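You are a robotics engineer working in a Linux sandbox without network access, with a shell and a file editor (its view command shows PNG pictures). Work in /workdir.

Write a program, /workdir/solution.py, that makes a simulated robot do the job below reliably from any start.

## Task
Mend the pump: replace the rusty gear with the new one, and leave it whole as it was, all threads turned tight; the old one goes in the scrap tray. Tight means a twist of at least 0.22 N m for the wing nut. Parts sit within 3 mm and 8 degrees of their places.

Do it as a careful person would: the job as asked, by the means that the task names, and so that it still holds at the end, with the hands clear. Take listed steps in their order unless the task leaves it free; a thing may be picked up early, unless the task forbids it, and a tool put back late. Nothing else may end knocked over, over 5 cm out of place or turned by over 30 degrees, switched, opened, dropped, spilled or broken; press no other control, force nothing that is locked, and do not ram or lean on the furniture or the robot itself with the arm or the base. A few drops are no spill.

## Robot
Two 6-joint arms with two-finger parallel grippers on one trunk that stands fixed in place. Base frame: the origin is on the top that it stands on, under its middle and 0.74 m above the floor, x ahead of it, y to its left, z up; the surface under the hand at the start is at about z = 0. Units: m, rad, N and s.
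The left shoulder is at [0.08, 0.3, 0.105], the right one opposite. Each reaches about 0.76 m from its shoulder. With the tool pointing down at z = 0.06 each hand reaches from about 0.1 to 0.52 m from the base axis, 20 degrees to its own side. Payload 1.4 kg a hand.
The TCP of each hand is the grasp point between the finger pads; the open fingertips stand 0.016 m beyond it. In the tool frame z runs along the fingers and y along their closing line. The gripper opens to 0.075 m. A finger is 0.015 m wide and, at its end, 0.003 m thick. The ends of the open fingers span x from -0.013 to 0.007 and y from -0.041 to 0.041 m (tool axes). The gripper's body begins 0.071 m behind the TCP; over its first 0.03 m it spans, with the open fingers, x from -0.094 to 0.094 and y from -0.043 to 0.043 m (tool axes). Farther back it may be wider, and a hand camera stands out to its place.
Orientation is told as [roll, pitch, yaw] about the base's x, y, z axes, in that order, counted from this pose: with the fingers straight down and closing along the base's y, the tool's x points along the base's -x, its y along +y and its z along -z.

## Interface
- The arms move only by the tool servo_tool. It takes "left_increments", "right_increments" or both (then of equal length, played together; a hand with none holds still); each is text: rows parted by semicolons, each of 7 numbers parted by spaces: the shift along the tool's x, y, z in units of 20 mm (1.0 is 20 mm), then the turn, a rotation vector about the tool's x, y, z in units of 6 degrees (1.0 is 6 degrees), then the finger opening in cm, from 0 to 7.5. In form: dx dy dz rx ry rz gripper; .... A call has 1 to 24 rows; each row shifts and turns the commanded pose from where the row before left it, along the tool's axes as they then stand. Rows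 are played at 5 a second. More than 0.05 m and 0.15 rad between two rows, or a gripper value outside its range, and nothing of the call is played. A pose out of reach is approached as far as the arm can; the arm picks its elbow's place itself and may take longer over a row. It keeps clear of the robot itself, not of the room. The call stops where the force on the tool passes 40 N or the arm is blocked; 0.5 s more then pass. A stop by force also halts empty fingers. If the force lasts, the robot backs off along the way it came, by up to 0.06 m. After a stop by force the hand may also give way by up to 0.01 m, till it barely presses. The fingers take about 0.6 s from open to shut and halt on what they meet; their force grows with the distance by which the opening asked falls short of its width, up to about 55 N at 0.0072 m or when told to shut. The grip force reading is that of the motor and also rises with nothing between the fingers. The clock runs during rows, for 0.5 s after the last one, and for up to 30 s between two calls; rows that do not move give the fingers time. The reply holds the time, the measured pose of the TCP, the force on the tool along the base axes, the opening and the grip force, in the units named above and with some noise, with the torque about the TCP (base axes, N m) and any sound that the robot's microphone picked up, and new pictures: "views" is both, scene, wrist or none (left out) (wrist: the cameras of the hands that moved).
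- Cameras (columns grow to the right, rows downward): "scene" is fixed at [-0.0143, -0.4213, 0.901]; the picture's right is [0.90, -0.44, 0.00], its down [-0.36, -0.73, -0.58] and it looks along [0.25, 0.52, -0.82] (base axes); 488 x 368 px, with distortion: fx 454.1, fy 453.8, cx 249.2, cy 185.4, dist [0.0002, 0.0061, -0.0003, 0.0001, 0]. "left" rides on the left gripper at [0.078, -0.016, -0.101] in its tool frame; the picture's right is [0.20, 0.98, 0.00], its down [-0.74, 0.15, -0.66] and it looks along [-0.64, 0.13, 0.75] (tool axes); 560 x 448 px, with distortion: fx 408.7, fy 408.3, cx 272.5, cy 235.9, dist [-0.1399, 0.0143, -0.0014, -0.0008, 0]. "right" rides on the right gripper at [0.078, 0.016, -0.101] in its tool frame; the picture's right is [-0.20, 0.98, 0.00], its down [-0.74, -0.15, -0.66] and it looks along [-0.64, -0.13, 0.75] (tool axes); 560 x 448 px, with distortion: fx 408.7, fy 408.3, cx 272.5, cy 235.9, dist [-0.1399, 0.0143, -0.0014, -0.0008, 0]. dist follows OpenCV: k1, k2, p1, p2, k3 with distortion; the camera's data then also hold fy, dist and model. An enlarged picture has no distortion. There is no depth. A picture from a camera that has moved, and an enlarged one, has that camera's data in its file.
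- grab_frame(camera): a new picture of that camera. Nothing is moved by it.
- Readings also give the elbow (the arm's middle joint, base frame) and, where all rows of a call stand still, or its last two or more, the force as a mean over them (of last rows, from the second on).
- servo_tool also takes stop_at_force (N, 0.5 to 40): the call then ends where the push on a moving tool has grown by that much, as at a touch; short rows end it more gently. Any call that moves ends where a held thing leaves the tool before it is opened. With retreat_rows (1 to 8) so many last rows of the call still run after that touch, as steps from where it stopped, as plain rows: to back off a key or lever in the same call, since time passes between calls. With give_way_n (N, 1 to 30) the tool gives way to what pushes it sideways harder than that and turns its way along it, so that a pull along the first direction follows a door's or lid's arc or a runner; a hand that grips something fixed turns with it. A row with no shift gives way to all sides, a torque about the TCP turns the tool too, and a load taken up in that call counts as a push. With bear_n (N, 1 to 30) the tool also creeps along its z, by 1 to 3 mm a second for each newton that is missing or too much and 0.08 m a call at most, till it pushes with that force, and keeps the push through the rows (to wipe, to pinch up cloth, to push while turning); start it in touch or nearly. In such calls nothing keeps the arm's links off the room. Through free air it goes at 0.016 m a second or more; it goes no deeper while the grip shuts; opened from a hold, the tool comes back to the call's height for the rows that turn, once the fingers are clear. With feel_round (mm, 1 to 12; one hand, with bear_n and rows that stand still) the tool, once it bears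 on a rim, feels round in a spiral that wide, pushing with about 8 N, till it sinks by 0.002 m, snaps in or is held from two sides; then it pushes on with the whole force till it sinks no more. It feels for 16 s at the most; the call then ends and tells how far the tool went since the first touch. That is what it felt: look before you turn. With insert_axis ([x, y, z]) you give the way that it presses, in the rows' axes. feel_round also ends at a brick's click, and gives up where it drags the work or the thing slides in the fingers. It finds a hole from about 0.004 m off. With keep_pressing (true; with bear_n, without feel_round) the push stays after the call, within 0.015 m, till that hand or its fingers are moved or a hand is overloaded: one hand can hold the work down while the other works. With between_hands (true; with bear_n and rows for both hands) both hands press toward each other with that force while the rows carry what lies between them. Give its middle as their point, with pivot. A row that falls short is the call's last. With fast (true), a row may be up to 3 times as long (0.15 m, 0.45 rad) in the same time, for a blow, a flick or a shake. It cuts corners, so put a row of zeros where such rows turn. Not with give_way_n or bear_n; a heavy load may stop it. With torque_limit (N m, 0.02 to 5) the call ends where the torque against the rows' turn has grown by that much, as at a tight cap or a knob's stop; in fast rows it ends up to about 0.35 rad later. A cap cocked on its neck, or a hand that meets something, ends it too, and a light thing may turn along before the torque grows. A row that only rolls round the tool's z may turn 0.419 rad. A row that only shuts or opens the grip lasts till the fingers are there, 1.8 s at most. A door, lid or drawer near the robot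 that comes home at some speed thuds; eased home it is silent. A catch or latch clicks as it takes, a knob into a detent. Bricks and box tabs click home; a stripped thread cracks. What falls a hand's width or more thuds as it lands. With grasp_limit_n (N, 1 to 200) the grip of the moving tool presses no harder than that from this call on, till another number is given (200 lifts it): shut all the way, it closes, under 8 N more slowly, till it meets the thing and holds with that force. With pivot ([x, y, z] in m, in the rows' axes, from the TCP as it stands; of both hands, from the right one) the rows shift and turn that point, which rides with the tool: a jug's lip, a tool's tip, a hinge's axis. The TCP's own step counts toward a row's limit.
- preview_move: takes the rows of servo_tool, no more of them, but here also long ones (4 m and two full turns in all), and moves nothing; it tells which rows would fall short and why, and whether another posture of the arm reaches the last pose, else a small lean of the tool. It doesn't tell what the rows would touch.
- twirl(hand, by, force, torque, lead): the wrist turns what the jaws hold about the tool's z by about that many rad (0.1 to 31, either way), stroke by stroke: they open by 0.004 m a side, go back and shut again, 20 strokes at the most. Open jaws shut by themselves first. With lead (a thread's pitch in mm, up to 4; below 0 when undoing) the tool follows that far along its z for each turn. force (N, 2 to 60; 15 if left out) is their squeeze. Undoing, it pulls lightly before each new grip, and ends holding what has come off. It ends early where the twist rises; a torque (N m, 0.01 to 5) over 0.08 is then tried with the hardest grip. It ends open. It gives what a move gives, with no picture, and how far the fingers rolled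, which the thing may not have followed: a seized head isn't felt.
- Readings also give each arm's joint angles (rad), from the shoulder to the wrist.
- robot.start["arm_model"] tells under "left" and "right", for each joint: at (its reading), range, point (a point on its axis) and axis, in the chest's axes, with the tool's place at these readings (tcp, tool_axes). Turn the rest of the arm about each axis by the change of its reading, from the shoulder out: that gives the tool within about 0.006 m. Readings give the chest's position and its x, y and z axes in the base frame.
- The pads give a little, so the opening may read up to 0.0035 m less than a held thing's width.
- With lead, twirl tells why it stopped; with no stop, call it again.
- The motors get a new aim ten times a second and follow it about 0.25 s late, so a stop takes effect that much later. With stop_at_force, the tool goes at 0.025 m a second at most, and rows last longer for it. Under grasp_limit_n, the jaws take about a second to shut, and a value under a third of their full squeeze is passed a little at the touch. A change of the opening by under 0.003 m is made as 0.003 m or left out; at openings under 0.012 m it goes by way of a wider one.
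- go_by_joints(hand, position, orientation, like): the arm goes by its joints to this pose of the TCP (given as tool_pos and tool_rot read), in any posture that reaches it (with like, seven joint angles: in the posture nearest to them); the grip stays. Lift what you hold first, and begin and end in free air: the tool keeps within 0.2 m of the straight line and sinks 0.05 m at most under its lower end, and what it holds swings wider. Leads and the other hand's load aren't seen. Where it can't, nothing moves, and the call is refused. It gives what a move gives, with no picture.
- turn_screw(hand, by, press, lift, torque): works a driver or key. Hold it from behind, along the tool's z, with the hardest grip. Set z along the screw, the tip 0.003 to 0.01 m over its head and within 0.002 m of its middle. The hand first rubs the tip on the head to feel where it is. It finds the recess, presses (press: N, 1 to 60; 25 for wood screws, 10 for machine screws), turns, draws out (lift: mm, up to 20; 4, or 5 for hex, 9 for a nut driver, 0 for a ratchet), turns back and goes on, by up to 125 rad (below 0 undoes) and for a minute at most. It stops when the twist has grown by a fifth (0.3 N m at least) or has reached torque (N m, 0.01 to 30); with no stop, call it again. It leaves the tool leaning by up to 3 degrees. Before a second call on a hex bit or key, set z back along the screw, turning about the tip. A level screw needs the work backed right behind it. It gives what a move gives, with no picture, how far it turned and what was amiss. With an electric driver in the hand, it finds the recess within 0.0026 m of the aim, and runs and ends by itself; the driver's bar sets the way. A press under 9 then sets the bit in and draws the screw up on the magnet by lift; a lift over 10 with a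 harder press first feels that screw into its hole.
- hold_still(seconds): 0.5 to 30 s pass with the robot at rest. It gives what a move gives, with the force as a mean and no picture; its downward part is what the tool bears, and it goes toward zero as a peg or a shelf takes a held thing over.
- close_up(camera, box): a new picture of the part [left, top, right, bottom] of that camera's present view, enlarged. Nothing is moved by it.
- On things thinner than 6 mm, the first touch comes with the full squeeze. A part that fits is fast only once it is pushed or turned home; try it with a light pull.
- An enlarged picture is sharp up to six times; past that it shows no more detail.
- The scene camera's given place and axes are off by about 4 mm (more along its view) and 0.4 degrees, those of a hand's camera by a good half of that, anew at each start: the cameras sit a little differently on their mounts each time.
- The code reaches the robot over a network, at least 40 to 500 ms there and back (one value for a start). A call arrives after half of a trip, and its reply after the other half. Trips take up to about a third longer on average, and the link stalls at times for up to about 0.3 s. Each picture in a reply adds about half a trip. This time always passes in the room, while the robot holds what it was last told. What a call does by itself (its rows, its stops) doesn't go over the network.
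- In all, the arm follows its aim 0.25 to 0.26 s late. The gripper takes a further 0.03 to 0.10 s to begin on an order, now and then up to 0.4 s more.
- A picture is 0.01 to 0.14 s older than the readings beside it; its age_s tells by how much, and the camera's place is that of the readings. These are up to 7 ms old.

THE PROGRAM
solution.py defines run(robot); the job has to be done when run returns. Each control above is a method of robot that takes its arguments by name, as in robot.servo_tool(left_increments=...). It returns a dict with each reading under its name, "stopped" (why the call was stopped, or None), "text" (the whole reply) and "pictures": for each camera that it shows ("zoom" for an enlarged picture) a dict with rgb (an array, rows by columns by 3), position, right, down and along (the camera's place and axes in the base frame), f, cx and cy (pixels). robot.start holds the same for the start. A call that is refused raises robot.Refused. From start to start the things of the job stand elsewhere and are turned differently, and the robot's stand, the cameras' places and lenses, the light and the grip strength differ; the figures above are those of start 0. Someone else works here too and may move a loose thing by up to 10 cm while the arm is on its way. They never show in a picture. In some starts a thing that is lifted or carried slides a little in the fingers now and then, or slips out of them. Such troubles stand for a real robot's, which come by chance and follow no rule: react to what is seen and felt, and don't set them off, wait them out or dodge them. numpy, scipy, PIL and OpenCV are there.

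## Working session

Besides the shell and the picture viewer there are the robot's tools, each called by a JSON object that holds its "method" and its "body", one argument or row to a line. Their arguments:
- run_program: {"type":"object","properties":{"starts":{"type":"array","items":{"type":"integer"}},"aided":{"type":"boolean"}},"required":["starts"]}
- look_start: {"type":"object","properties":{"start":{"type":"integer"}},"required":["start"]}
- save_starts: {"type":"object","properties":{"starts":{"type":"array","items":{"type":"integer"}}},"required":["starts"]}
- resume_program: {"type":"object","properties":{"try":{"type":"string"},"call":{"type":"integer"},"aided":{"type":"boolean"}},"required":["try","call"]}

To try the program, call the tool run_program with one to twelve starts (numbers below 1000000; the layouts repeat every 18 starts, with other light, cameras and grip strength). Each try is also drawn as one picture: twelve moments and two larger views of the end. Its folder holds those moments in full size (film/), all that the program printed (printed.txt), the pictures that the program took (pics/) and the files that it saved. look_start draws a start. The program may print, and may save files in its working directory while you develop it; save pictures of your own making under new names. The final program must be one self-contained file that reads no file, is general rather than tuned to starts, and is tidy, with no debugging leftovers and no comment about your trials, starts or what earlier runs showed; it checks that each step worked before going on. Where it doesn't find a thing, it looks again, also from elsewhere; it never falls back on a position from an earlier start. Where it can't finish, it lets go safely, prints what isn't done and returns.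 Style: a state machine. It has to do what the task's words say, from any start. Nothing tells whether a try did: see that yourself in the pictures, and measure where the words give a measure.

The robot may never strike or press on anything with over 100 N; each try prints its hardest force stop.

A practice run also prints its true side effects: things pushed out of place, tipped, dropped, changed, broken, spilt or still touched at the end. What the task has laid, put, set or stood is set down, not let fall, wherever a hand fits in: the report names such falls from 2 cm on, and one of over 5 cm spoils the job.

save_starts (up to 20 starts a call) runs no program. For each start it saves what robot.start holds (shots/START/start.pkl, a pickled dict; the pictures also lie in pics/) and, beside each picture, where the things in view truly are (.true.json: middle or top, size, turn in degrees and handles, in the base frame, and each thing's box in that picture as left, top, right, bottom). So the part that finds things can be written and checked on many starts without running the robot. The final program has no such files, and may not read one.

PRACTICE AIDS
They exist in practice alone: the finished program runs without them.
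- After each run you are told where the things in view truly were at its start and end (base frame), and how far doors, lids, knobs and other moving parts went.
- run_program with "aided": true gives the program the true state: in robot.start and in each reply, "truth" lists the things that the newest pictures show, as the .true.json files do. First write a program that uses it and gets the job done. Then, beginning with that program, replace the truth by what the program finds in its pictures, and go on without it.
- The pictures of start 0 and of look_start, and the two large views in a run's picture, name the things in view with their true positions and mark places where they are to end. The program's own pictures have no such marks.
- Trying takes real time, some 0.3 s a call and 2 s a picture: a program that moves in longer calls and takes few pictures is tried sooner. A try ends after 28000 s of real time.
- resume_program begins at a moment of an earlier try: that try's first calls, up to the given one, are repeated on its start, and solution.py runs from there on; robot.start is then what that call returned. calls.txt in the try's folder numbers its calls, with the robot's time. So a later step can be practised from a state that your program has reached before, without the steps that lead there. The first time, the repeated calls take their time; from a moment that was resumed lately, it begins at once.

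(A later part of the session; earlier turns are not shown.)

```bash
cd /workdir; cat src/c_models.py src/d_arm.py src/e_hand.py
```

```text
# ---------------------------------------------------------------- the things, in millimetres

TABLE, RED, BRASS, DULL_BRASS = (111, 140, 121), (150, 45, 25), (185, 145, 45), (125, 95, 30)
ALLOY, DULL_ALLOY, BLACK, IRON = (180, 180, 188), (105, 115, 112), (25, 25, 32), (54, 54, 53)
STEEL, BRIGHT, YELLOW, ORANGE = (195, 197, 203), (230, 230, 235), (205, 170, 30), (230, 170, 75)
PAPER = (225, 220, 205)
RUST, GREY, MIRRORED, HOLE = (120, 65, 20), (145, 142, 150), (95, 120, 104), (35, 40, 38)


def disc(x, y, radius, sides=24):
    angles = np.arange(sides) * 2 * np.pi / sides
    return (np.c_[np.cos(angles), np.sin(angles)] * radius * 1.004 + (x, y)) * MM


def slab(length, width, radius):
    angles = np.linspace(0, np.pi / 2, 6)
    return np.vstack([np.c_[np.cos(angles + k * np.pi / 2), np.sin(angles + k * np.pi / 2)] * radius
                      + np.multiply(signs, (length / 2 - radius, width / 2 - radius))
                      for k, signs in enumerate([(1, 1), (-1, 1), (-1, -1), (1, -1)])]) * MM


def solid(outline, z0, z1, *colours, **options):
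    return Prism(outline, z0 * MM, z1 * MM, *colours, **options)


def box(x0, x1, y0, y1):
    (x0, x1), (y0, y1) = sorted((x0, x1)), sorted((y0, y1))
    return np.array([(x1, y1), (x0, y1), (x0, y0), (x1, y0)]) * MM


# A finger's cross-sections from its tip back (tool z, x from and to, inner and outer face): as much of it as the
# hand's camera sees, and all of it.
FINGER = [(14.6, -5.1, 6.3, 0.1, 2.8), (-9.5, -25.8, 6.3, 0.4, 7.1), (-56.7, -59, 6.8, 3.7, 25.4), (-72, -60, 10, 3.7, 25.4)]
WHOLE_FINGER = [(14.6, -5.5, 6.5, 0.1, 2.8), (-9.5, -30, 7, 0.4, 7.5), (-51, -95, 8, 3, 26), (-72, -95, 10, 3, 26)]


def finger_model(*openings, sections=FINGER):
    """The fingers at an opening, or the room that they sweep between two."""
    model, inner, outer = [], min(openings) / MM / 2, max(openings) / MM / 2
    for side in (-1, 1):
        rings = [(z, box(x0, x1, side * (inner + y0), side * (outer + y1))) for z, x0, x1, y0, y1 in sections]
        for (z1, upper), (z0, lower), weight, spacing in zip(rings, rings[1:], (1, 1, 0), (0.5, 1.5, 9)):
            model.append(solid(lower, z0, z1, (40, 42, 42), upper=upper, weight=weight, spacing=spacing * MM))
    return model


def hide(view, model, pose, margin):
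    """Mark the pixels that a model covers, and a margin round them, as hidden."""
    mask = np.zeros(view.hidden.shape, np.uint8)
    for prism in model:
        corners = apply(inv(view.pose) @ pose, np.vstack([prism.low, prism.high]))
        if corners[:, 2].min() > 0.01:
            cv2.fillConvexPoly(mask, cv2.convexHull(np.round(view.pixels(corners)).astype(np.int32)), 1)
    view.hidden |= cv2.dilate(mask, cv2.getStructuringElement(cv2.MORPH_ELLIPSE, (2 * margin + 1,) * 2)) > 0


STUDS, DRIVE, IDLER = (-62, 62), -15, 15
STUD_TOP, PITCH, TOOTH = 103 * MM, 1.25 * MM, 36 * DEG
CASE = slab(150, 55.8, 10.5)


def mark(x, radius, z, colour=HOLE):
    """A hole, drawn as a dark spot on the face that it is in."""
    return solid(disc(x, 0, radius, 20), z, z + 0.1, colour, spacing=1.1 * MM)


def body_model():
    """What stays of the pump when it is stripped; x runs along it, from the drive gear to the idler."""
    model = [solid(slab(198.7, 88.3, 3), 0, 9.2, IRON, BLACK), solid(CASE, 9.2, 55, RED, weight=0.7),
             solid(disc(DRIVE, 0, 5.9, 16), 55, 99, (35, 36, 50), BLACK, weight=0.6)]
    model += [mark(x, 18.7, 55, (50, 12, 10)) for x in (DRIVE, IDLER)]
    for side, x in zip((-1, 1), STUDS):
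        port = frame((0, 0, 25.5 * MM), about_x(-side * np.pi / 2))
        model += [solid(disc(0, 0, 9.9, 6), 28, 35, BRASS, place=port, weight=0.4),
                  solid(disc(0, 0, 7.9, 12), 35, 45.4, YELLOW, place=port),
                  solid(disc(x, 0, 4, 12), 55, 101.8, (120, 110, 110), weight=0),
                  solid(disc(x, 0, 2.95, 12), 101.8, STUD_TOP / MM, BRIGHT, spacing=0.8 * MM)]
        model += [solid(disc(88.1 * side, y, 4.8, 12), 9.2, 15, STEEL) for y in (-32, 32)]
    return model


def gear_model(*colours, **options):
    fine = dict(spacing=1.2 * MM, **options)
    tooth = np.array([(10.5, -2), (14, -2.35), (17.6, -0.8), (17.6, 0.8), (14, 2.35), (10.5, 2)]) * MM
    return [solid(disc(0, 0, 11.2, 20), 20, 37.8, *colours, **fine), solid(disc(0, 0, 5.9, 16), 0, 63.3, *colours, **fine),
            solid(disc(0, 0, 5.9, 16), 63.3, 65, *colours, upper=disc(0, 0, 4.7, 16), **fine),
            *(solid(tooth, 20, 37.8, *colours, place=flat(0, 0, 0, k * TOOTH), **fine) for k in range(10))]


def plate_model():
    return [solid(CASE, 0, 8, ORANGE, DULL_BRASS), *(mark(x, 5.1, 8) for x in STUDS), *(mark(x, 6.6, 8) for x in (DRIVE, IDLER))]


def cover_model():
    return [solid(CASE, 0, 22, ALLOY, DULL_ALLOY), solid(disc(IDLER, 0, 11.5), 22, 27, ALLOY, weight=0),
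            solid(disc(DRIVE, 0, 11.9), 22, 26.4, BLACK, weight=1.5), *(mark(x, 4.5, 22) for x in STUDS)]


def tumbled_cover_model():
    block = solid(CASE, 0, 22, ALLOY, (140, 140, 142), stress=(0.7, 1.6, 1.3))
    return [block, *cover_model()[1:], *(mark(x, 4.5, -0.1) for x in STUDS), *(mark(x, 6.2, -0.1) for x in (DRIVE, IDLER))]


def ring(outer, inner, *rest, **options):
    sector = np.vstack([disc(0, 0, outer)[:3], disc(0, 0, inner)[[2, 0]]])
    return [solid(sector, *rest, place=flat(0, 0, 0, k * 30 * DEG), **options) for k in range(12)]


def washer_model(*colours, **options):
    return ring(11.05, 4.7, 1, 7, *colours, spacing=0.8 * MM, **options)


def nut_model():
    wing, brass = np.array([(8, 0.2), (18.6, 12.8), (18.4, 18.9), (11.8, 20.1), (6.7, 8.4)]) * MM, (150, 118, 35)
    fine = dict(spacing=MM, stress=(0.6, 1.2, 1.2))
    return ring(8, 3.8, 0.5, 9.1, brass, **fine) + [
        solid(wing, -1.75, 1.75, brass, place=frame(R=about_z(yaw) @ about_x(np.pi / 2)), **fine) for yaw in (0, np.pi)]


def tray_model():
    walls = [box(side * 71, side * 75, -54, 54) for side in (-1, 1)] + [box(-74, 74, side * 51, side * 55) for side in (-1, 1)]
    return [solid(box(-72, 72, -52, 52), 0, 4, YELLOW, weight=0), *(solid(wall, 0, 35, YELLOW, spacing=2.5 * MM) for wall in walls)]


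def leaflet_model():
    board = solid(box(-210, 210, -96, -92), 0, 265, PAPER, upper=box(-210, 210, 40, 44), spacing=6 * MM)
    return [board, solid(box(-210, 210, -92, 96), 0, 3, (150, 150, 145), weight=0)]


def shell(model, spacing):
    """Points all over a model, about that far apart or as far as those of its own edges."""
    points = []
    for prism in model:
        step = max(spacing, prism.spacing)
        high, low = (np.vstack([rim[::round(step / prism.spacing)], corners[::-(-len(corners) // 8)]])
                     for rim, corners in zip(prism.rims, (prism.high, prism.low)))
        points += [np.linspace(low, high, int(norm(high[0] - low[0]) / step / 1.5) + 2),
                   np.linspace(high, high.mean(0), 4)[1:, ::2], np.linspace(low, low.mean(0), 4)[1:, ::2]]
    return np.vstack([group.reshape(-1, 3) for group in points])


@functools.lru_cache(maxsize=None)
def hand_shell(*openings):
    """Points on what of a hand may touch something: fingers, body, camera and wrist."""
    fingers = finger_model(*openings, sections=WHOLE_FINGER)
    blocks = [solid(box(-96, 10, -45, 45), -110, -70, BLACK), solid(box(58, 97, -36, 36), -125, -82, BLACK)]
    return np.vstack([shell(fingers[::3], 4 * MM), shell(fingers[1::3] + fingers[2::3], 6 * MM), shell(blocks, 10 * MM),
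                      shell([solid(box(-100, 40, -50, 50), -220, -110, BLACK)], 20 * MM)])


# ---------------------------------------------------------------- the arms

class Chain:
    """Kinematics of one arm (a swivel, three parallel hinges, a side hinge and a roll) from its description."""

    def __init__(self, start, hand):
        model, chest = start['arm_model'][hand], np.array(start['chest position'])
        self.joints = [i for i, axis in enumerate(model['axis']) if norm(axis) > 0.5]
        self.rest, self.limits = np.array(model['at'])[self.joints], np.array(model['range'])[self.joints]
        self.points, self.axes = np.array(model['point'])[self.joints] + chest, unit(model['axis'])[self.joints]
        u, _, v = np.linalg.svd(np.array(model['tool_axes']).T)
        self.tool = frame(model['tcp'] + chest, u @ v)
        askew = np.arcsin(self.axes[5] @ self.axes[3]) * np.sign(np.cross(self.axes[5], self.axes[4]) @ self.axes[3])
        square = nudged(np.eye(4), np.r_[0, 0, 0, self.axes[4] * askew], self.points[4])
        self.axes[5], self.points[5] = square[:3, :3] @ self.axes[5], apply(square, self.points[5])
        self.tool, self.rest[4] = square @ self.tool, self.rest[4] + askew
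        self.base = self.points[0] * (1, 1, 0)
        self.wrist = self.points[5] + self.axes[5] * ((self.points[4] - self.points[5]) @ self.axes[5])
        side = self.axes[4] * np.sign(self.axes[4, 0])
        self.wrist_axes = np.array([side, self.axes[1], np.cross(side, self.axes[1])]).T

    def forward(self, q):
        """The tool's pose, its Jacobian and the joints' places."""
        R, t, axes, points = np.eye(3), np.zeros(3), [], []
        for axis, point, angle in zip(self.axes, self.points, q - self.rest):
            axes.append(R @ axis)
            points.append(R @ point + t)
            step = turn(axis * angle)
            t, R = t + R @ (point - step @ point), R @ step
        pose, axes, points = frame(t, R) @ self.tool, np.array(axes), np.array(points)
        return pose, np.vstack([np.cross(axes, pose[:3, 3] - points).T, axes.T]), points

    def bearing(self, point):
        return float(np.arctan2(point[1] - self.base[1], point[0] - self.base[0]))

    def in_plane(self, point):
        return complex(norm((point - self.base)[:2]), point[2])

    def solve(self, pose):
        """Joint angles for a pose, elbow up and whatever the limits; None if it is too far away."""
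        move = pose @ inv(self.tool)
        wrist = apply(move, self.wrist)
        swivel = self.bearing(wrist) - self.bearing(self.wrist)
        R = self.wrist_axes.T @ about_z(-swivel) @ move[:3, :3] @ self.wrist_axes
        pitch, side, roll = np.arctan2(R[0, 2], R[2, 2]), np.arcsin(np.clip(-R[1, 2], -1, 1)), np.arctan2(R[1, 0], R[1, 1])
        shoulder, elbow, hinge = (self.in_plane(point) for point in self.points[1:4])
        upper, fore = elbow - shoulder, hinge - elbow
        span = self.in_plane(wrist) - (self.in_plane(self.wrist) - hinge) * np.exp(-1j * pitch) - shoulder
        cosine = (abs(upper) ** 2 + abs(span) ** 2 - abs(fore) ** 2) / (2 * abs(upper) * abs(span))
        if abs(cosine) > 0.995:
            return None
        lifted = abs(upper) * np.exp(1j * (np.angle(span) + np.arccos(cosine)))
        first, second = np.angle(upper / lifted), np.angle(fore / (span - lifted))
        signs = np.sign([self.axes[0, 2], 1, 1, 1, self.axes[4, 0], self.axes[5, 2]])
        return self.rest + signs * (swivel, first, second - first, pitch - second, side, roll)

    def slack(self, q):
        """How far the tightest joint is from its end, in rad; below 0 if out of reach."""
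        return -1.0 if q is None else float(np.minimum(q - self.limits[:, 0], self.limits[:, 1] - q).min())

    def room(self, pose):
        return self.slack(self.solve(pose))


def tool_pose(position, yaw, lean=0.0):
    """Fingers down and turned by yaw; lean tips them away from the hand's camera."""
    return frame(position, about_z(yaw) @ about_y(-lean) @ FINGERS_DOWN)


def measure_mount(picture, tool, opening):
    """Where a hand's camera truly sits in the tool frame, from the fingers' outline in its picture."""
    view, fingers = View(picture), finger_model(opening)
    view.pose = inv(tool) @ view.pose
    view.hidden[int(0.83 * view.height):] = True
    start, _ = slide(view, fingers, np.eye(4), 9 * MM)
    fit = refine(view, fingers, start, spread(3, 0.2), reaches=(14, 8, 4, 2.5, 2.5), prior=np.eye(4))
    return inv(fit.pose) @ view.pose, fit.score


WIDE, PADS, ROOM = 75 * MM, (0, 0, 11 * MM), 0.05


class Hand:
    """An arm with its gripper and camera. It takes and gives true poses, and learns what its readings are off by.

    errors holds six joint offsets, a shift of the base, a shift of the tool, and what is left at this posture.
    """
    LOCAL = spread(0.9, 0.3)

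    def __init__(self, robot, side):
        self.robot, self.side = robot, side
        self.chain = Chain(robot.start, side)
        self.errors, self.read = np.zeros(18), None
        self.note(robot.start)
        self.aim, self.trim, self.sag, self.opening = self.read, np.zeros(6), 0.0, min(self.width, WIDE)
        self.mount, self.mount_score = measure_mount(robot.start['pictures'][side], self.read, self.width)
        roots = np.diag(np.r_[np.multiply((1, 0.9, 0.7, 2.2, 1.7, 3), DEG), np.multiply((8, 8, 3, 1.3, 1, 1), MM), np.zeros(6)])
        roots[6:9, :6] = -self.slopes()[:3, :6] @ roots[:6, :6]
        self.doubt = roots @ roots.T
        self.doubt[12:, 12:] = self.LOCAL
        self.errors[8:10] = -2 * MM, -1.9 * MM

    def note(self, reply):
        def value(name):
            return np.array(reply[self.side + '_' + name])
        before = self.read
        self.read = frame(value('tool_pos'), Rotation.from_euler('xyz', value('tool_rot')).as_matrix() @ FINGERS_DOWN)
        self.angles = self.chain.solve(self.read)
        if self.angles is None:
            self.angles = value('joint angles')[self.chain.joints]
        self.width, self.force, self.torque = float(value('width')), value('force'), value('ft_torque')
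        self.stopped, self.picture = reply.get('stopped'), reply.get('pictures', {}).get(self.side)
        self.touched = "on the row's line" in (self.stopped or '')
        if before is not None:
            way = gap(before, self.read)
            kept = 0.9 * np.exp(-norm(way[:3]) / 0.15 - norm(way[3:]) / 1.5)
            self.errors[12:] *= kept
            self.doubt[12:] *= kept
            self.doubt[:, 12:] *= kept
            self.doubt[12:, 12:] += (1 - kept ** 2) * self.LOCAL

    def pose_at(self, angles):
        T = self.chain.forward(angles + self.errors[:6])[0]
        T = shifted(T, self.errors[6:9] + T[:3, :3] @ self.errors[9:12])
        return nudged(T, self.errors[12:], T[:3, 3])

    @property
    def pose(self):
        return self.pose_at(self.angles)

    @property
    def aimed(self):
        """The joint angles that the arm was last sent to."""
        angles = self.chain.solve(nudged(self.aim, -self.trim, self.aim[:3, 3]))
        return self.angles if angles is None else angles

    @property
    def goal(self):
        return self.pose_at(self.aimed)

    def angles_for(self, pose):
        T = nudged(pose, -self.errors[12:], pose[:3, 3])
        angles = self.chain.solve(shifted(T, -self.errors[6:9] - T[:3, :3] @ self.errors[9:12]))
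        return None if angles is None else angles - self.errors[:6]

    def bulk(self, angles):
        """Points round the forearm and the wrist's motors at a posture."""
        elbow, hinge, side = self.chain.forward(angles)[2][2:5]
        centres, radii = np.vstack([np.linspace(elbow, hinge, 9), side]), np.r_[np.full(8, 26), 38, 56] * MM
        return (centres[:, None] + radii[:, None, None] * SIGHTS[100::4]).reshape(-1, 3)

    def room(self, *poses):
        """How far the joints stay from their ends at all these poses; below 0 if one is out of reach."""
        return min(self.chain.slack(self.angles_for(pose)) for pose in poses)

    def within_reach(self, pose, lean=28, inward=0.3, room=ROOM, pivot=PADS):
        """This pose or else one that leans outward, and then is drawn in, as little as will do; None if none does."""
        outward = unit((pose[:3, 3] - self.chain.base) * (1, 1, 0))
        changes = [(angle, inward and max(angle - 20, 0) * 5 * MM) for angle in range(lean)]
        for angle, drawn in changes + [(lean, drawn) for drawn in np.arange(0.04, inward, 0.012)]:
            other = nudged(pose, np.r_[-outward * drawn, np.cross(outward, UP) * angle * DEG], apply(pose, pivot))
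            if self.room(other) >= room:
                return other
        return None

    def facing(self, point, yaw, distance):
        """A pose from which the camera has a point well in view, that far beyond the fingers."""
        ahead = np.array([-0.25, 0, 1]) * distance
        pose = tool_pose(point, yaw) @ frame(-ahead)
        eased = self.within_reach(pose, pivot=ahead)
        return pose if eased is None else eased

    def withdrawn(self, angles, height, reach=np.inf):
        """This posture with the tool raised to at least that height and drawn in to at most that reach."""
        pose = self.pose_at(angles)
        out = (pose[:3, 3] - self.chain.base) * (1, 1, 0)
        shift = UP * max(height - pose[2, 3], 0) - unit(out) * max(norm(out) - reach, 0)
        other = self.within_reach(shifted(pose, shift)) if norm(shift) > 4 * MM else None
        return angles if other is None else self.angles_for(other)

    def posture(self, bearing, reach, height, roll, lean):
        """Joint angles from the tool's place round the arm's foot; the angles, in degrees, count outward."""
        bearing, roll = np.multiply((bearing, roll), np.sign(self.chain.base[1]) * DEG)
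        R = about_z(bearing) @ about_y(-lean * DEG) @ about_z(roll) @ FINGERS_DOWN
        return self.chain.solve(frame(self.chain.base + about_z(bearing) @ (reach, 0, height), R))

    def slopes(self):
        """How the true pose changes with the errors."""
        T, jacobian, _ = self.chain.forward(self.angles + self.errors[:6])
        return np.hstack([jacobian, np.eye(6)[:, :3], np.vstack([T[:3, :3], np.zeros((3, 3))]), np.eye(6)])

    def snapshot(self):
        """The camera's present picture with the readings that go with it."""
        if self.picture is None:
            self.picture = self.robot.grab_frame(camera=self.side)['pictures'][self.side]
        return self.picture, self.angles, self.width

    def view(self, snapshot=None):
        picture, angles, width = snapshot or self.snapshot()
        view, pose = View(picture), self.pose_at(angles)
        view.pose = pose @ self.mount
        view.hidden[int(0.83 * view.height):] = True
        hide(view, finger_model(width), pose, 4)
        return view

    def sight(self, model, pose, others=()):
        """Correct the errors by a look at something whose pose is known; tells whether it was seen."""
        view, slopes, here = self.view(), self.slopes(), self.pose
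        doubt = slopes @ self.doubt @ slopes.T
        middle = np.mean([prism.middle for prism in model], 0)
        span = 3 * np.sqrt(np.trace(doubt[:3, :3]) + np.trace(doubt[3:, 3:]) * norm(apply(pose, middle) - here[:3, 3]) ** 2)
        start, _ = slide(view, model, pose, span + 3 * MM, others, middle)
        fit = refine(view, model, start, doubt, apply(inv(pose), here[:3, 3]), others, (12, 8, 5, 3, 2.5), pose)
        if fit.score < 0.38 or fit.edges < 60:
            return False
        gain = self.doubt @ slopes.T @ np.linalg.inv(doubt)
        self.errors += gain @ gap(here, pose @ inv(fit.pose) @ here)
        self.doubt += gain @ (fit.doubt - doubt) @ gain.T
        return True

    def play(self, steps, look=False, **options):
        """Play steps of (joint angles, opening); None keeps either as it is. Tells why it stopped, if it did."""
        rows, longest = [(self.aim, self.opening)], np.array([48 * MM, 0.145]) * (3 if options.get('fast') else 1)
        for angles, opening in steps:
            before, held = rows[-1]
            aim = before if angles is None else self.chain.forward(angles)[0]
            aims = self.line(before, aim if angles is None else nudged(aim, self.trim, aim[:3, 3]), *longest)
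            rows += [(aim, held if opening is None else float(np.clip(opening, 0, WIDE))) for aim in aims]
        for first in range(1, len(rows), 24):
            more = first + 24 < len(rows)
            reached = self.send(rows[first:first + 24], **options, **({'views': 'wrist'} if look and not more else {}))
            if more and not reached:
                return self.stopped or 'the arm fell short'
        return self.stopped if steps else None

    def send(self, rows, **options):
        """One call with rows of (aim, opening); tells whether all were played in full."""
        aims, lines = [self.aim, *(aim for aim, _ in rows)], []
        for before, (aim, opening) in zip(aims, rows):
            move = inv(before) @ aim
            numbers = np.r_[move[:3, 3] / 0.02, turn_vector(move[:3, :3]) / (6 * DEG), opening * 100]
            lines.append(' '.join(f'{number:.5f}' for number in numbers))
        reply = self.robot.servo_tool(**{self.side + '_increments': ';'.join(lines)}, **options)
        self.note(reply)
        self.aim, self.opening = rows[-1]
        short = bool(self.stopped) or 'out of reach' in reply['text']
        if self.touched:
            way = unit(aims[-1][:3, 3] - aims[0][:3, 3])
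            self.aim = min(aims, key=lambda aim: norm(gap(aim, self.read) * (1, 1, 1, 0.1, 0.1, 0.1)))
            self.aim = shifted(self.aim, way * (way @ (self.read - self.aim)[:3, 3]))
        elif short or 'feel_round' in options:
            self.aim = self.read
        return not short

    def steps(self, poses, opening=None):
        """Steps through these poses, each brought within the joints' ranges."""
        steps = []
        for pose in poses:
            eased = self.within_reach(pose, 10, 0, ROOM / 2)
            angles = self.angles_for(pose if eased is None else eased)
            if angles is not None:
                steps.append((np.clip(angles, self.chain.limits[:, 0] + 0.02, self.chain.limits[:, 1] - 0.02), opening))
        return steps

    def line(self, start, end, stride=25 * MM, angle=0.1):
        way = gap(start, end)
        count = int(np.ceil(max(norm(way[:3]) / stride, norm(way[3:]) / angle, 1)))
        return [blend(start, end, (i + 1) / count) for i in range(count)]

    def sweep(self, start, end):
        """Joint angles for rows that go evenly from one posture to another."""
        count = 1
        while True:
            way = np.linspace(start, end, count + 1)
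            poses = [self.chain.forward(angles)[0] for angles in way]
            moves = np.array([gap(a, b) for a, b in zip(poses, poses[1:])])
            excess = max(np.linalg.norm(moves[:, :3], axis=1).max() / 0.032, np.linalg.norm(moves[:, 3:], axis=1).max() / 0.12)
            if excess <= 1:
                return list(way[1:])
            count = int(count * excess) + 1

    def move(self, pose, opening=None, stride=25 * MM, **options):
        return self.play(self.steps(self.line(self.goal, pose, stride), opening), **options)

    def settle(self, pose, within=0.8 * MM, tries=3):
        """Go to a pose close by, and aim off for what the soft joints leave undone; back off at a touch."""
        for _ in range(tries):
            miss = gap(self.pose, pose)
            if norm(miss[:3]) < within and norm(miss[3:]) < within / 0.08:
                break
            goal, trim, force = self.goal, self.trim, self.force
            self.trim = trim + gap(self.pose, goal)
            if self.play(self.steps(self.line(goal, pose))) or norm(self.force - force) > 16:
                self.trim = trim
                self.play(self.steps([goal]))
                break

    def press(self, pose, force):
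        """Go straight toward a pose till something is in the way; tells how far short of it the tool stays.

        The joints' friction feels like a touch too, so a touch counts only if a harder push gains nothing.
        """
        way, short = unit((pose - self.pose)[:3, 3]), np.inf
        for push in force + np.array([0, 4, 4, 5, 6, 7]):
            self.move(pose, stride=2.5 * MM, stop_at_force=float(push))
            before, short = short, way @ (pose - self.pose)[:3, 3]
            if not self.touched or before - short < 1.2 * MM:
                break
        return short

    def relax(self):
        """Stop pushing down."""
        if self.goal[2, 3] < self.pose[2, 3]:
            self.move(shifted(self.goal, UP * (self.pose - self.goal)[2, 3]))

    def bear(self, sag):
        """Allow for a load that pulls the arm down by so much, and bends it in a way not yet seen."""
        self.doubt[12:, 12:] += self.LOCAL * abs(sag - self.sag) / (5 * MM)
        self.trim, self.sag = self.trim + np.r_[UP * (sag - self.sag), 0, 0, 0], sag

    def regain(self):
        """In free air: if the arm stands far from its aim or its goal, take where it stands for the aim."""
        miss = gap(self.read, self.aim)
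        if norm(miss[:3]) > 12 * MM or norm(miss[3:]) > 2 * DEG or norm(gap(self.pose, self.goal)[:3]) > 9 * MM:
            self.aim, self.trim = self.read, np.r_[UP * self.sag, 0, 0, 0]

    def grip(self, opening, rows=2, **options):
        return self.play([(None, opening)] * rows, **options)
```

```bash
cd /workdir; cat src/f_things.py
```

```text
# ---------------------------------------------------------------- finding things

CELL = 2.5 * MM
GRID = np.stack(np.meshgrid(np.arange(-0.2, 0.75, CELL), np.arange(-0.7, 0.7, CELL), [0.0], indexing='ij'), -1)[:, :, 0]

SIGHTS = np.array([about_z(137.5 * DEG * i) @ (np.sqrt(1 - z * z), 0, z) for i, z in enumerate(np.linspace(0.996, -0.996, 240))])


def cells(points):
    index = np.round((np.asarray(points)[..., :2] - GRID[0, 0, :2]) / CELL).astype(int)
    return np.clip(index[..., 0], 0, GRID.shape[0] - 1), np.clip(index[..., 1], 0, GRID.shape[1] - 1)


def near(point, radius):
    """Which cells lie within a radius of a point, seen from above."""
    return np.linalg.norm(GRID[..., :2] - point[:2], axis=-1) < radius


def grown(grid, margin):
    size = 2 * max(round(margin / CELL), 1) + 1
    return cv2.dilate(grid.astype(np.float32), cv2.getStructuringElement(cv2.MORPH_ELLIPSE, (size, size)))


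def depth_in(mask):
    """How far each cell lies within a mask."""
    return cv2.distanceTransform(mask.astype(np.uint8), cv2.DIST_L2, 5) * CELL


def heights_of(bodies):
    """How high these bodies stand over each cell."""
    heights, solids = np.zeros(GRID.shape[:2], np.float32), []
    for prism, pose in [(prism, pose) for model, pose in bodies for prism in model]:
        low, high = apply(pose, prism.low), apply(pose, prism.high)
        rings = np.linspace(low, high, int(norm((high - low).mean(0)[:2]) / (8 * MM)) + 2)
        solids += [np.vstack(pair) for pair in zip(rings, rings[1:])]
    for corners in sorted(solids, key=lambda corners: corners[:, 2].max()):
        outline = cv2.convexHull(np.stack(cells(corners)[::-1], -1).astype(np.int32))
        cv2.fillConvexPoly(heights, outline, float(corners[:, 2].max()))
    return heights


class Scan:
    """A picture at half size and without its colour cast, beside the distance and tones of what is known to be there."""

    def __init__(self, view, others):
        pixels = np.stack(np.meshgrid(np.arange(0, view.width, 2), np.arange(0, view.height, 2)), -1)
        distance, known, _ = cast(view, others, view.rays(pixels))
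        self.view, self.tones, self.known = view, view.sample(pixels, 0.8), known.reshape(len(pixels), -1, 3)
        self.distance = np.where(view.shows(pixels), distance.reshape(len(pixels), -1), 0)
        bright, green, warm = np.moveaxis(self.tones, -1, 0)
        table = self.tones[(np.abs(green - warm + 0.2) < 0.11) & (np.abs(warm) < 0.2) & (bright > 4.4)]
        self.tones -= np.median(table, 0) - tone(TABLE) if len(table) > 800 else 0
        bright, green, warm = np.moveaxis(self.tones - tone(TABLE), -1, 0)
        self.table = (green < 0.075) & (green > -0.2) & (np.abs(warm) < 0.13) & (green - warm < 0.085) & (bright > -1.1)

    def clues(self, colour):
        """For each pixel: from 1 where it has this colour and that is unexplained, to -1 where it has not."""
        unlike, unexplained = ((((self.tones - other) / (np.abs(other) * (0, 0.3, 0.3) + (0.75, 0.18, 0.18))) ** 2).sum(-1)
                               for other in (colour, self.known))
        unexplained = np.where(np.isinf(self.distance), np.where(self.table, -1, np.inf), unexplained - unlike)
        return np.clip(2 * np.exp(-unlike / 3) - 1, None, np.maximum(unexplained, -1))

    def read(self, layer, points):
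        """What a layer of values for the pixels holds where these points show; 0 where they are hidden."""
        points = apply(inv(self.view.pose), points)
        u, v = np.moveaxis(np.round(self.view.pixels(points) / 2).astype(int), -1, 0)
        index = np.clip(v, 0, len(layer) - 1), np.clip(u, 0, layer.shape[1] - 1)
        return layer[index] * (np.linalg.norm(points, axis=-1) < self.distance[index] + 3 * MM)


class Thing:
    """Something to be found in pictures. Its pose is None while it is not known where it is.

    looks: its colour from above, the size and height of that patch in mm, and the turn after which it looks alike.
    tumbles: the turns that lead to other ways in which it can rest.
    failures: the poses at which it was lost or missed since it was last put down.
    """

    def __init__(self, name, model, looks, tumbles=()):
        colour, size, level, self.period = looks
        self.name, self.model, self.colour, self.size, self.level = name, model, tone(colour), size * MM, level * MM
        self.shell = shell(model, 5 * MM)
        self.middle = (self.shell.min(0) + self.shell.max(0)) / 2
        self.rests = [np.eye(4), *map(self.standing, tumbles)]
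        self.pose, self.failures = None, []

    def model_at(self, pose):
        return self.model

    def lose(self):
        self.failures.append(self.pose)
        self.pose = None

    def standing(self, R):
        """The pose in which, turned so, it touches the table with its middle over the origin."""
        return frame(-(R @ self.middle) * (1, 1, 0) - UP * (self.shell @ R[2]).min(), R)

    def rest_at(self, pose):
        """Which of its rests a pose is most like."""
        return int(np.argmax([rest[2, :3] @ pose[2, :3] for rest in self.rests]))

    def resting(self, pose, floor=0.0):
        """The pose like this one in which it rests on a level floor."""
        rest = self.rests[self.rest_at(pose)]
        level = frame(UP * (floor + rest[2, 3]), swing(pose[:3, :3] @ rest[2, :3], UP) @ pose[:3, :3])
        return shifted(level, (apply(pose, self.middle) - apply(level, self.middle)) * (1, 1, 0))

    def shown_by(self, fit):
        return fit.score > 0.34 and fit.evidence > 14 and fit.edges >= 25 + min(self.size / MM * 0.85, 102)

    def spot(self, view, pose, others, span, turns=(0.0,), doubt=spread((6, 6, 1.5), (0.8, 0.8, 8))):
        """Fit it within span of this pose, and turned about the vertical by about one of the turns."""
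        model, centre = self.model_at(pose), apply(pose, self.middle)
        tries = [slide(view, model, nudged(pose, np.r_[0, 0, 0, UP * angle], centre), span, others, self.middle, np.eye(3)[:2])
                 for angle in turns]
        fits = [refine(view, model, start, doubt, self.middle, others, (8, 5, 3, 2.5))
                for start, _ in sorted(tries, key=lambda found: -found[1])[:2]]
        return max(fits, key=lambda fit: fit.score + fit.holds + self.shown_by(fit))

    def leads(self, scans, ground, likely, most=8):
        """Views and places where its colour shows in a patch of its size, the most telling first."""
        leads = []
        for scan in scans:
            like = scan.read(np.maximum(scan.clues(self.colour), 0), GRID + np.multiply.outer(ground + self.level, UP))
            like = cv2.resize(like.astype(np.float32), None, fx=0.5, fy=0.5, interpolation=cv2.INTER_AREA)
            close, wide = (cv2.GaussianBlur(like, (0, 0), share * self.size / CELL) for share in (0.15, 0.4))
            patches = cv2.resize(close - 2 * wide, ground.shape[::-1]) * likely
            for _ in range(most):
                peak = np.unravel_index(np.argmax(patches), patches.shape)
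                leads.append((patches[peak], scan.view, GRID[peak] + UP * ground[peak]))
                patches[near(GRID[peak], 0.8 * self.size)] = 0
        return [(view, place) for strength, view, place in sorted(leads, key=lambda lead: -lead[0])[:most] if strength > 0.01]

    def follow(self, view, place, others, **options):
        """Fits near the place of a lead, for each of its rests that is not upside down."""
        for rest in (rest for rest in self.rests if rest[2, 2] > -0.9):
            period = 2 * np.pi if lies(rest) else max(self.period, DEG)
            turns = np.arange(0, period - 1e-6, (18 if self.size < 30 * MM else 12) * DEG)
            pose = shifted(rest, place - apply(rest, self.middle) * (1, 1, 0))
            yield Thing.spot(self, view, pose, others, 0.3 * self.size + 8 * MM, turns, **options)

    def seek(self, views, others, likely=1.0, **options):
        """Its pose as these views show it, or None. The place that most edges speak for wins."""
        fits, best = [], None
        for view, place in self.leads([Scan(view, others) for view in views], heights_of(others), likely):
            fits += filter(self.shown_by, self.follow(view, place, others, **options))
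            best = max(fits, key=lambda fit: fit.evidence + self.backing(fit, fits), default=None)
            if best and best.score > 0.42 and self.backing(best, fits) > 60:
                break
        return best and best.pose

    def backing(self, fit, fits):
        """The evidence of all those fits that agree with this one."""
        return sum(other.evidence for other in fits
                   if norm((other.pose - fit.pose)[:3, 3]) < 12 * MM and norm((other.pose - fit.pose)[:3, 2]) < 0.3)


class Hold:
    """A way to grip a part, in mm: its thickness between the pads, the opening to get at it, the point between the
    pads, and how far the fingertips go beyond that. The fingers close along the y of axes.

    grounded: the fingertips are set on the table before they shut, to catch what lies flat on it.
    """

    def __init__(self, thickness, opening, point, depth=3.6, axes=np.eye(3), grounded=False):
        self.thickness, self.opening, self.grounded = thickness * MM, opening * MM, grounded
        self.place, self.touch = frame(np.multiply(point, MM), axes), np.array([0, 0, FINGER[0][0] - depth]) * MM
        self.shut = self.thickness - 7 * MM
        self.tips = np.array([(x * MM, y * self.opening / 2, FINGER[0][0] * MM) for x in (-6, 6) for y in (-1, 1)])

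    def grip(self, spin, lean):
        """The tool's pose in the part's frame."""
        return self.place @ tool_pose((0, 0, 0), spin, lean) @ frame(-self.touch)

    def squared(self, grip):
        """A grip as it is once the pads have centred the part and lie flat on it."""
        grip = inv(self.place) @ grip
        touch, closing = apply(grip, self.touch), unit(grip[:3, 1] * (1, 1, 0))
        return self.place @ nudged(grip, np.r_[-closing * (touch @ closing), turn_vector(swing(grip[:3, 1], closing))], touch)


class Part(Thing):
    """A part of the pump. Its place is 'pump' (on its seat), 'table' (loose anywhere), 'tray' or 'hand'.

    seat, in mm: x and z of its foot on the pump, the height at which it first meets the pump, and that at which it
    is clear of it. holds: the first is the one for fitting it. loose, lying: its model as it looks on the table,
    and tumbled. tip: how many degrees it may lean when it is stood up. sag: how far it pulls the arm down, in mm.
    foiled: the tool's poses with which it could not be taken since it was last moved.
    """

    def __init__(self, name, model, looks, seat, holds, tumbles=(), loose=None, lying=None, tip=0, sag=0):
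        super().__init__(name, model, looks, tumbles)
        x, z, self.entry, self.clear = np.multiply(seat, MM)
        self.seat, self.holds, self.tip, self.sag = flat(x, 0, z), holds, tip * DEG, sag * MM
        self.loose, self.lying = loose or model, lying or loose or model
        self.round = self.period < 1
        self.spins = self.period > 0 and np.ptp(self.shell[:, 0]) < 50 * MM
        self.place, self.foiled = 'pump', []

    def model_at(self, pose):
        return self.lying if lies(pose) else self.loose if self.place == 'table' else self.model

    def lose(self):
        super().lose()
        self.place = 'table'

    def silhouettes(self):
        """For each of SIGHTS, points from its middle that are spread evenly over its silhouette, and that one's area."""
        ticks, step = np.linspace(*np.array([-1, 1]) * np.linalg.norm(self.shell - self.middle, axis=1).max(), 56, retstep=True)
        fan, points, areas = unit(np.stack(np.meshgrid(ticks, ticks, [1.0]), -1).reshape(-1, 3)), [], []
        for sight in SIGHTS:
            rays = fan @ swing(UP, sight).T
            distance = np.min([prism.hit(self.middle - sight, rays)[0] for prism in self.model], 0)
            hits = np.random.default_rng(0).permutation(np.flatnonzero(distance < np.inf))
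            points.append((rays * np.minimum(distance, 2)[:, None] - sight)[np.resize(hits, 90)])
            areas.append(len(hits) * step ** 2)
        return np.array(points), np.array(areas)

    def sunk(self, ground, middles, turns):
        """How deep points all over it lie in the ground, for many places of its middle and turns."""
        points = (self.shell[::len(self.shell) // 150 + 1] - self.middle) @ turns.transpose(0, 2, 1) + middles[:, None]
        return ground[cells(points)] - points[..., 2]

    def merits(self, clues, ground, middles, turns):
        """How well its silhouettes cover the clues, less for sinking into the ground or floating over it."""
        (points, areas), sunk = self.silhouettes, self.sunk(ground, middles, turns)
        merits = -np.clip((sunk - 1.5 * MM) / (6 * MM), 0, 1).mean(1) - np.clip(-(sunk.max(1) + MM) / (25 * MM), 0, 1)
        for scan, layer in clues:
            ways = middles - scan.view.pose[:3, 3]
            sights = ((ways[:, None] @ turns)[:, 0] @ SIGHTS.T).argmax(1)
            shares = scan.read(layer, points[sights] @ turns.transpose(0, 2, 1) + middles[:, None]).mean(1)
            merits += shares * areas[sights] / areas.mean() * 0.25 ** 2 / np.maximum((ways ** 2).sum(1), 0.15 ** 2)
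        return merits

    def guesses(self, clues, ground, place):
        """Poses near a place, at any slant, that match the clues: random ones, improved by ever smaller random steps."""
        dice = np.random.default_rng(0)
        turns = Rotation.random(900, random_state=dice).as_matrix()
        turns[::2] = [about_z(dice.uniform(0, 2 * np.pi)) @ self.rests[i % len(self.rests)][:3, :3] for i in range(450)]
        middles = place + dice.normal(size=(900, 3)) * (0.15 * self.size + 3 * MM)
        middles[:, 2] += np.percentile(self.sunk(ground, middles, turns), 90, axis=1)
        brood = 1
        for count, size in zip(np.geomspace(50, 3, 16).astype(int), np.r_[np.geomspace(1, 0.15, 15), 0]):
            merits = self.merits(clues, ground, middles, turns).reshape(-1, brood)
            best = (merits.argmax(1) + brood * np.arange(len(merits)))[np.argsort(-merits.max(1))[:count]]
            brood = 24 if size else 1
            steps = dice.normal(size=(count * brood, 6)) * np.tile(np.linspace(0, size, brood), count)[:, None]
            middles = middles[best].repeat(brood, 0) + steps[:, :3] * (0.08 * self.size + 3 * MM)
            turns = Rotation.from_rotvec(0.4 * steps[:, 3:]).as_matrix() @ turns[best].repeat(brood, 0)
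        flips = [np.eye(3), about_x(np.pi), about_y(np.pi), about_z(np.pi)][:1 + (len(self.rests) > 2) + 2 * (self.period > 4)]
        return [self.unspun(frame(middle - R @ flip @ self.middle, R @ flip)) for middle, R in zip(middles, turns) for flip in flips]

    def unspun(self, pose):
        """Of all the poses that look like this one, that which is most like one of its rests."""
        twins = [pose @ flat(0, 0, 0, angle) for angle in np.arange(0, 2 * np.pi - 1e-6, self.period or 2 * DEG)]
        return max(twins, key=lambda twin: max(rest[2, :3] @ twin[2, :3] for rest in self.rests))

    def is_level(self, pose):
        return max(rest[2, :3] @ pose[2, :3] for rest in self.rests) > np.cos(4 * DEG)

    def landed(self, pose, ground):
        """The pose like this one in which it rests level on the ground."""
        return self.resting(pose, float(np.percentile(ground[cells(apply(pose, self.shell))], 70, method='nearest')))

    def spot(self, view, pose, others, span, turns=(0.0,)):
        """What rests level is fitted on its floor, unless the look is too grazing to tell how far off it is."""
        model = self.model_at(pose)
        if self.is_level(pose) and (span > 12 * MM or unit(apply(pose, self.middle) - view.pose[:3, 3])[2] < -0.5):
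            fit = super().spot(view, pose, others, span, turns)
            fit.pose = self.resting(fit.pose, (pose - self.resting(pose))[2, 3])
            return fit
        start, _ = slide(view, model, pose, span, others, self.middle)
        return refine(view, model, start, spread(2, (0.8, 0.8, 4) if self.is_level(pose) else 5), self.middle, others, (8, 5, 3, 2.5))

    def confirm(self, pose, scans, others):
        """Fit it by turns in the views that show this pose best; gives the pose and how much their edges speak for it."""
        points = apply(pose, self.shell)
        worth = {scan.view: scan.read(scan.distance > 0, points).mean() / norm(scan.view.pose[:3, 3] - points[0]) ** 2 for scan in scans}
        views, fits = [view for view in sorted(worth, key=worth.get)[-4:] if worth[view]], []
        for view in views * 2:
            fits.append(self.spot(view, pose, others, 4 * MM))
            pose = blend(pose, fits[-1].pose, min(fits[-1].edges / 120, 1) * (fits[-1].score > 0.2))
        chance = 0.24 if self.is_level(pose) else 0.32
        return pose, sum(max(fit.score - chance, -0.15) * fit.edges for fit in fits[len(views):])

    def seek(self, views, others, likely=1.0):
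        """Its pose as these views show it, or None: the one that edges and colours speak for most, less its failures."""
        best = None if self.failures else super().seek(views, others, likely)
        if best is not None:
            return self.landed(best, heights_of(others))
        scans, ground = [Scan(view, others) for view in views], heights_of(others)
        clues, places, tried, most = [(scan, scan.clues(self.colour)) for scan in scans], [], [], 45

        def merit(pose):
            mirrors = self.model_at(pose)[0].mirrors
            return max(self.merits(clues, ground, apply(pose, [self.middle]), pose[None, :3, :3])[0], 0 if mirrors else -np.inf)

        for view, place in self.leads(scans, ground, likely, 14):
            if most > 200 or len(places) > 4 or any(norm(place - other) < 0.25 * self.size for other in places):
                continue
            places.append(place)
            slanting = self.guesses(clues, ground, place)
            level = [next(self.follow(view, place, others)).pose, *slanting]
            for start in [self.landed(pose, ground) for pose in level] + slanting:
                if merit(start) > -0.5 and not any(self.apart(start, other) < 3 * MM for other in tried):
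                    tried.append(start)
                    pose, evidence = self.confirm(start, scans, others)
                    evidence += 80 * merit(pose) - 70 * sum(self.apart(pose, other) < 10 * MM for other in self.failures)
                    if evidence > most:
                        best, most = pose, evidence
        return best

    def apart(self, pose, other):
        """How far it lies in one pose from where it would in another, whatever its turn about a round axis."""
        corners = self.middle + np.vstack([np.eye(3), -np.eye(3)]) * np.ptp(self.shell, axis=0) / 2 * (not self.round, not self.round, 1)
        return cdist(apply(pose, corners), apply(other, corners)).min(1).max() + 0.1 * self.size * (pose[:3, 2] @ other[:3, 2] < 0)

    def grips(self, pose, holds):
        """Holds and grips that come from above and close along a fairly level line, each with its kind."""
        base = pose[2, :3] if lies(pose) else UP
        bottom = min((self.shell @ base).min(), 0)
        leans = (0, 10, -10, 20, -20, 28, -28, 34, -34, 41, -41, 48, -48, 55, -55) if lies(pose) else (0, 3, 6, 9, 12, 16, 20, 25, -5, -10)
        for hold in holds:
            up = base @ hold.place[:3, :3]
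            spins = np.arange(0, 360, 15 if self.round and not lies(pose) else 180) * DEG
            for spin in spins + np.arctan2(up[1], up[0]) * (self.round and lies(pose)):
                ahead, aside, _ = up @ about_z(spin)
                for lean in leans if abs(aside) < (0.2 if hold.grounded else 0.55) else ():
                    grip = hold.grip(spin, lean * DEG - np.arctan2(ahead, up[2]))
                    rise = max(bottom + 3.2 * MM - (apply(grip, hold.tips) @ base).min(), 0)
                    yield (hold, lean, (self.round and not lies(pose)) or spin), hold, shifted(grip, base * rise)
```

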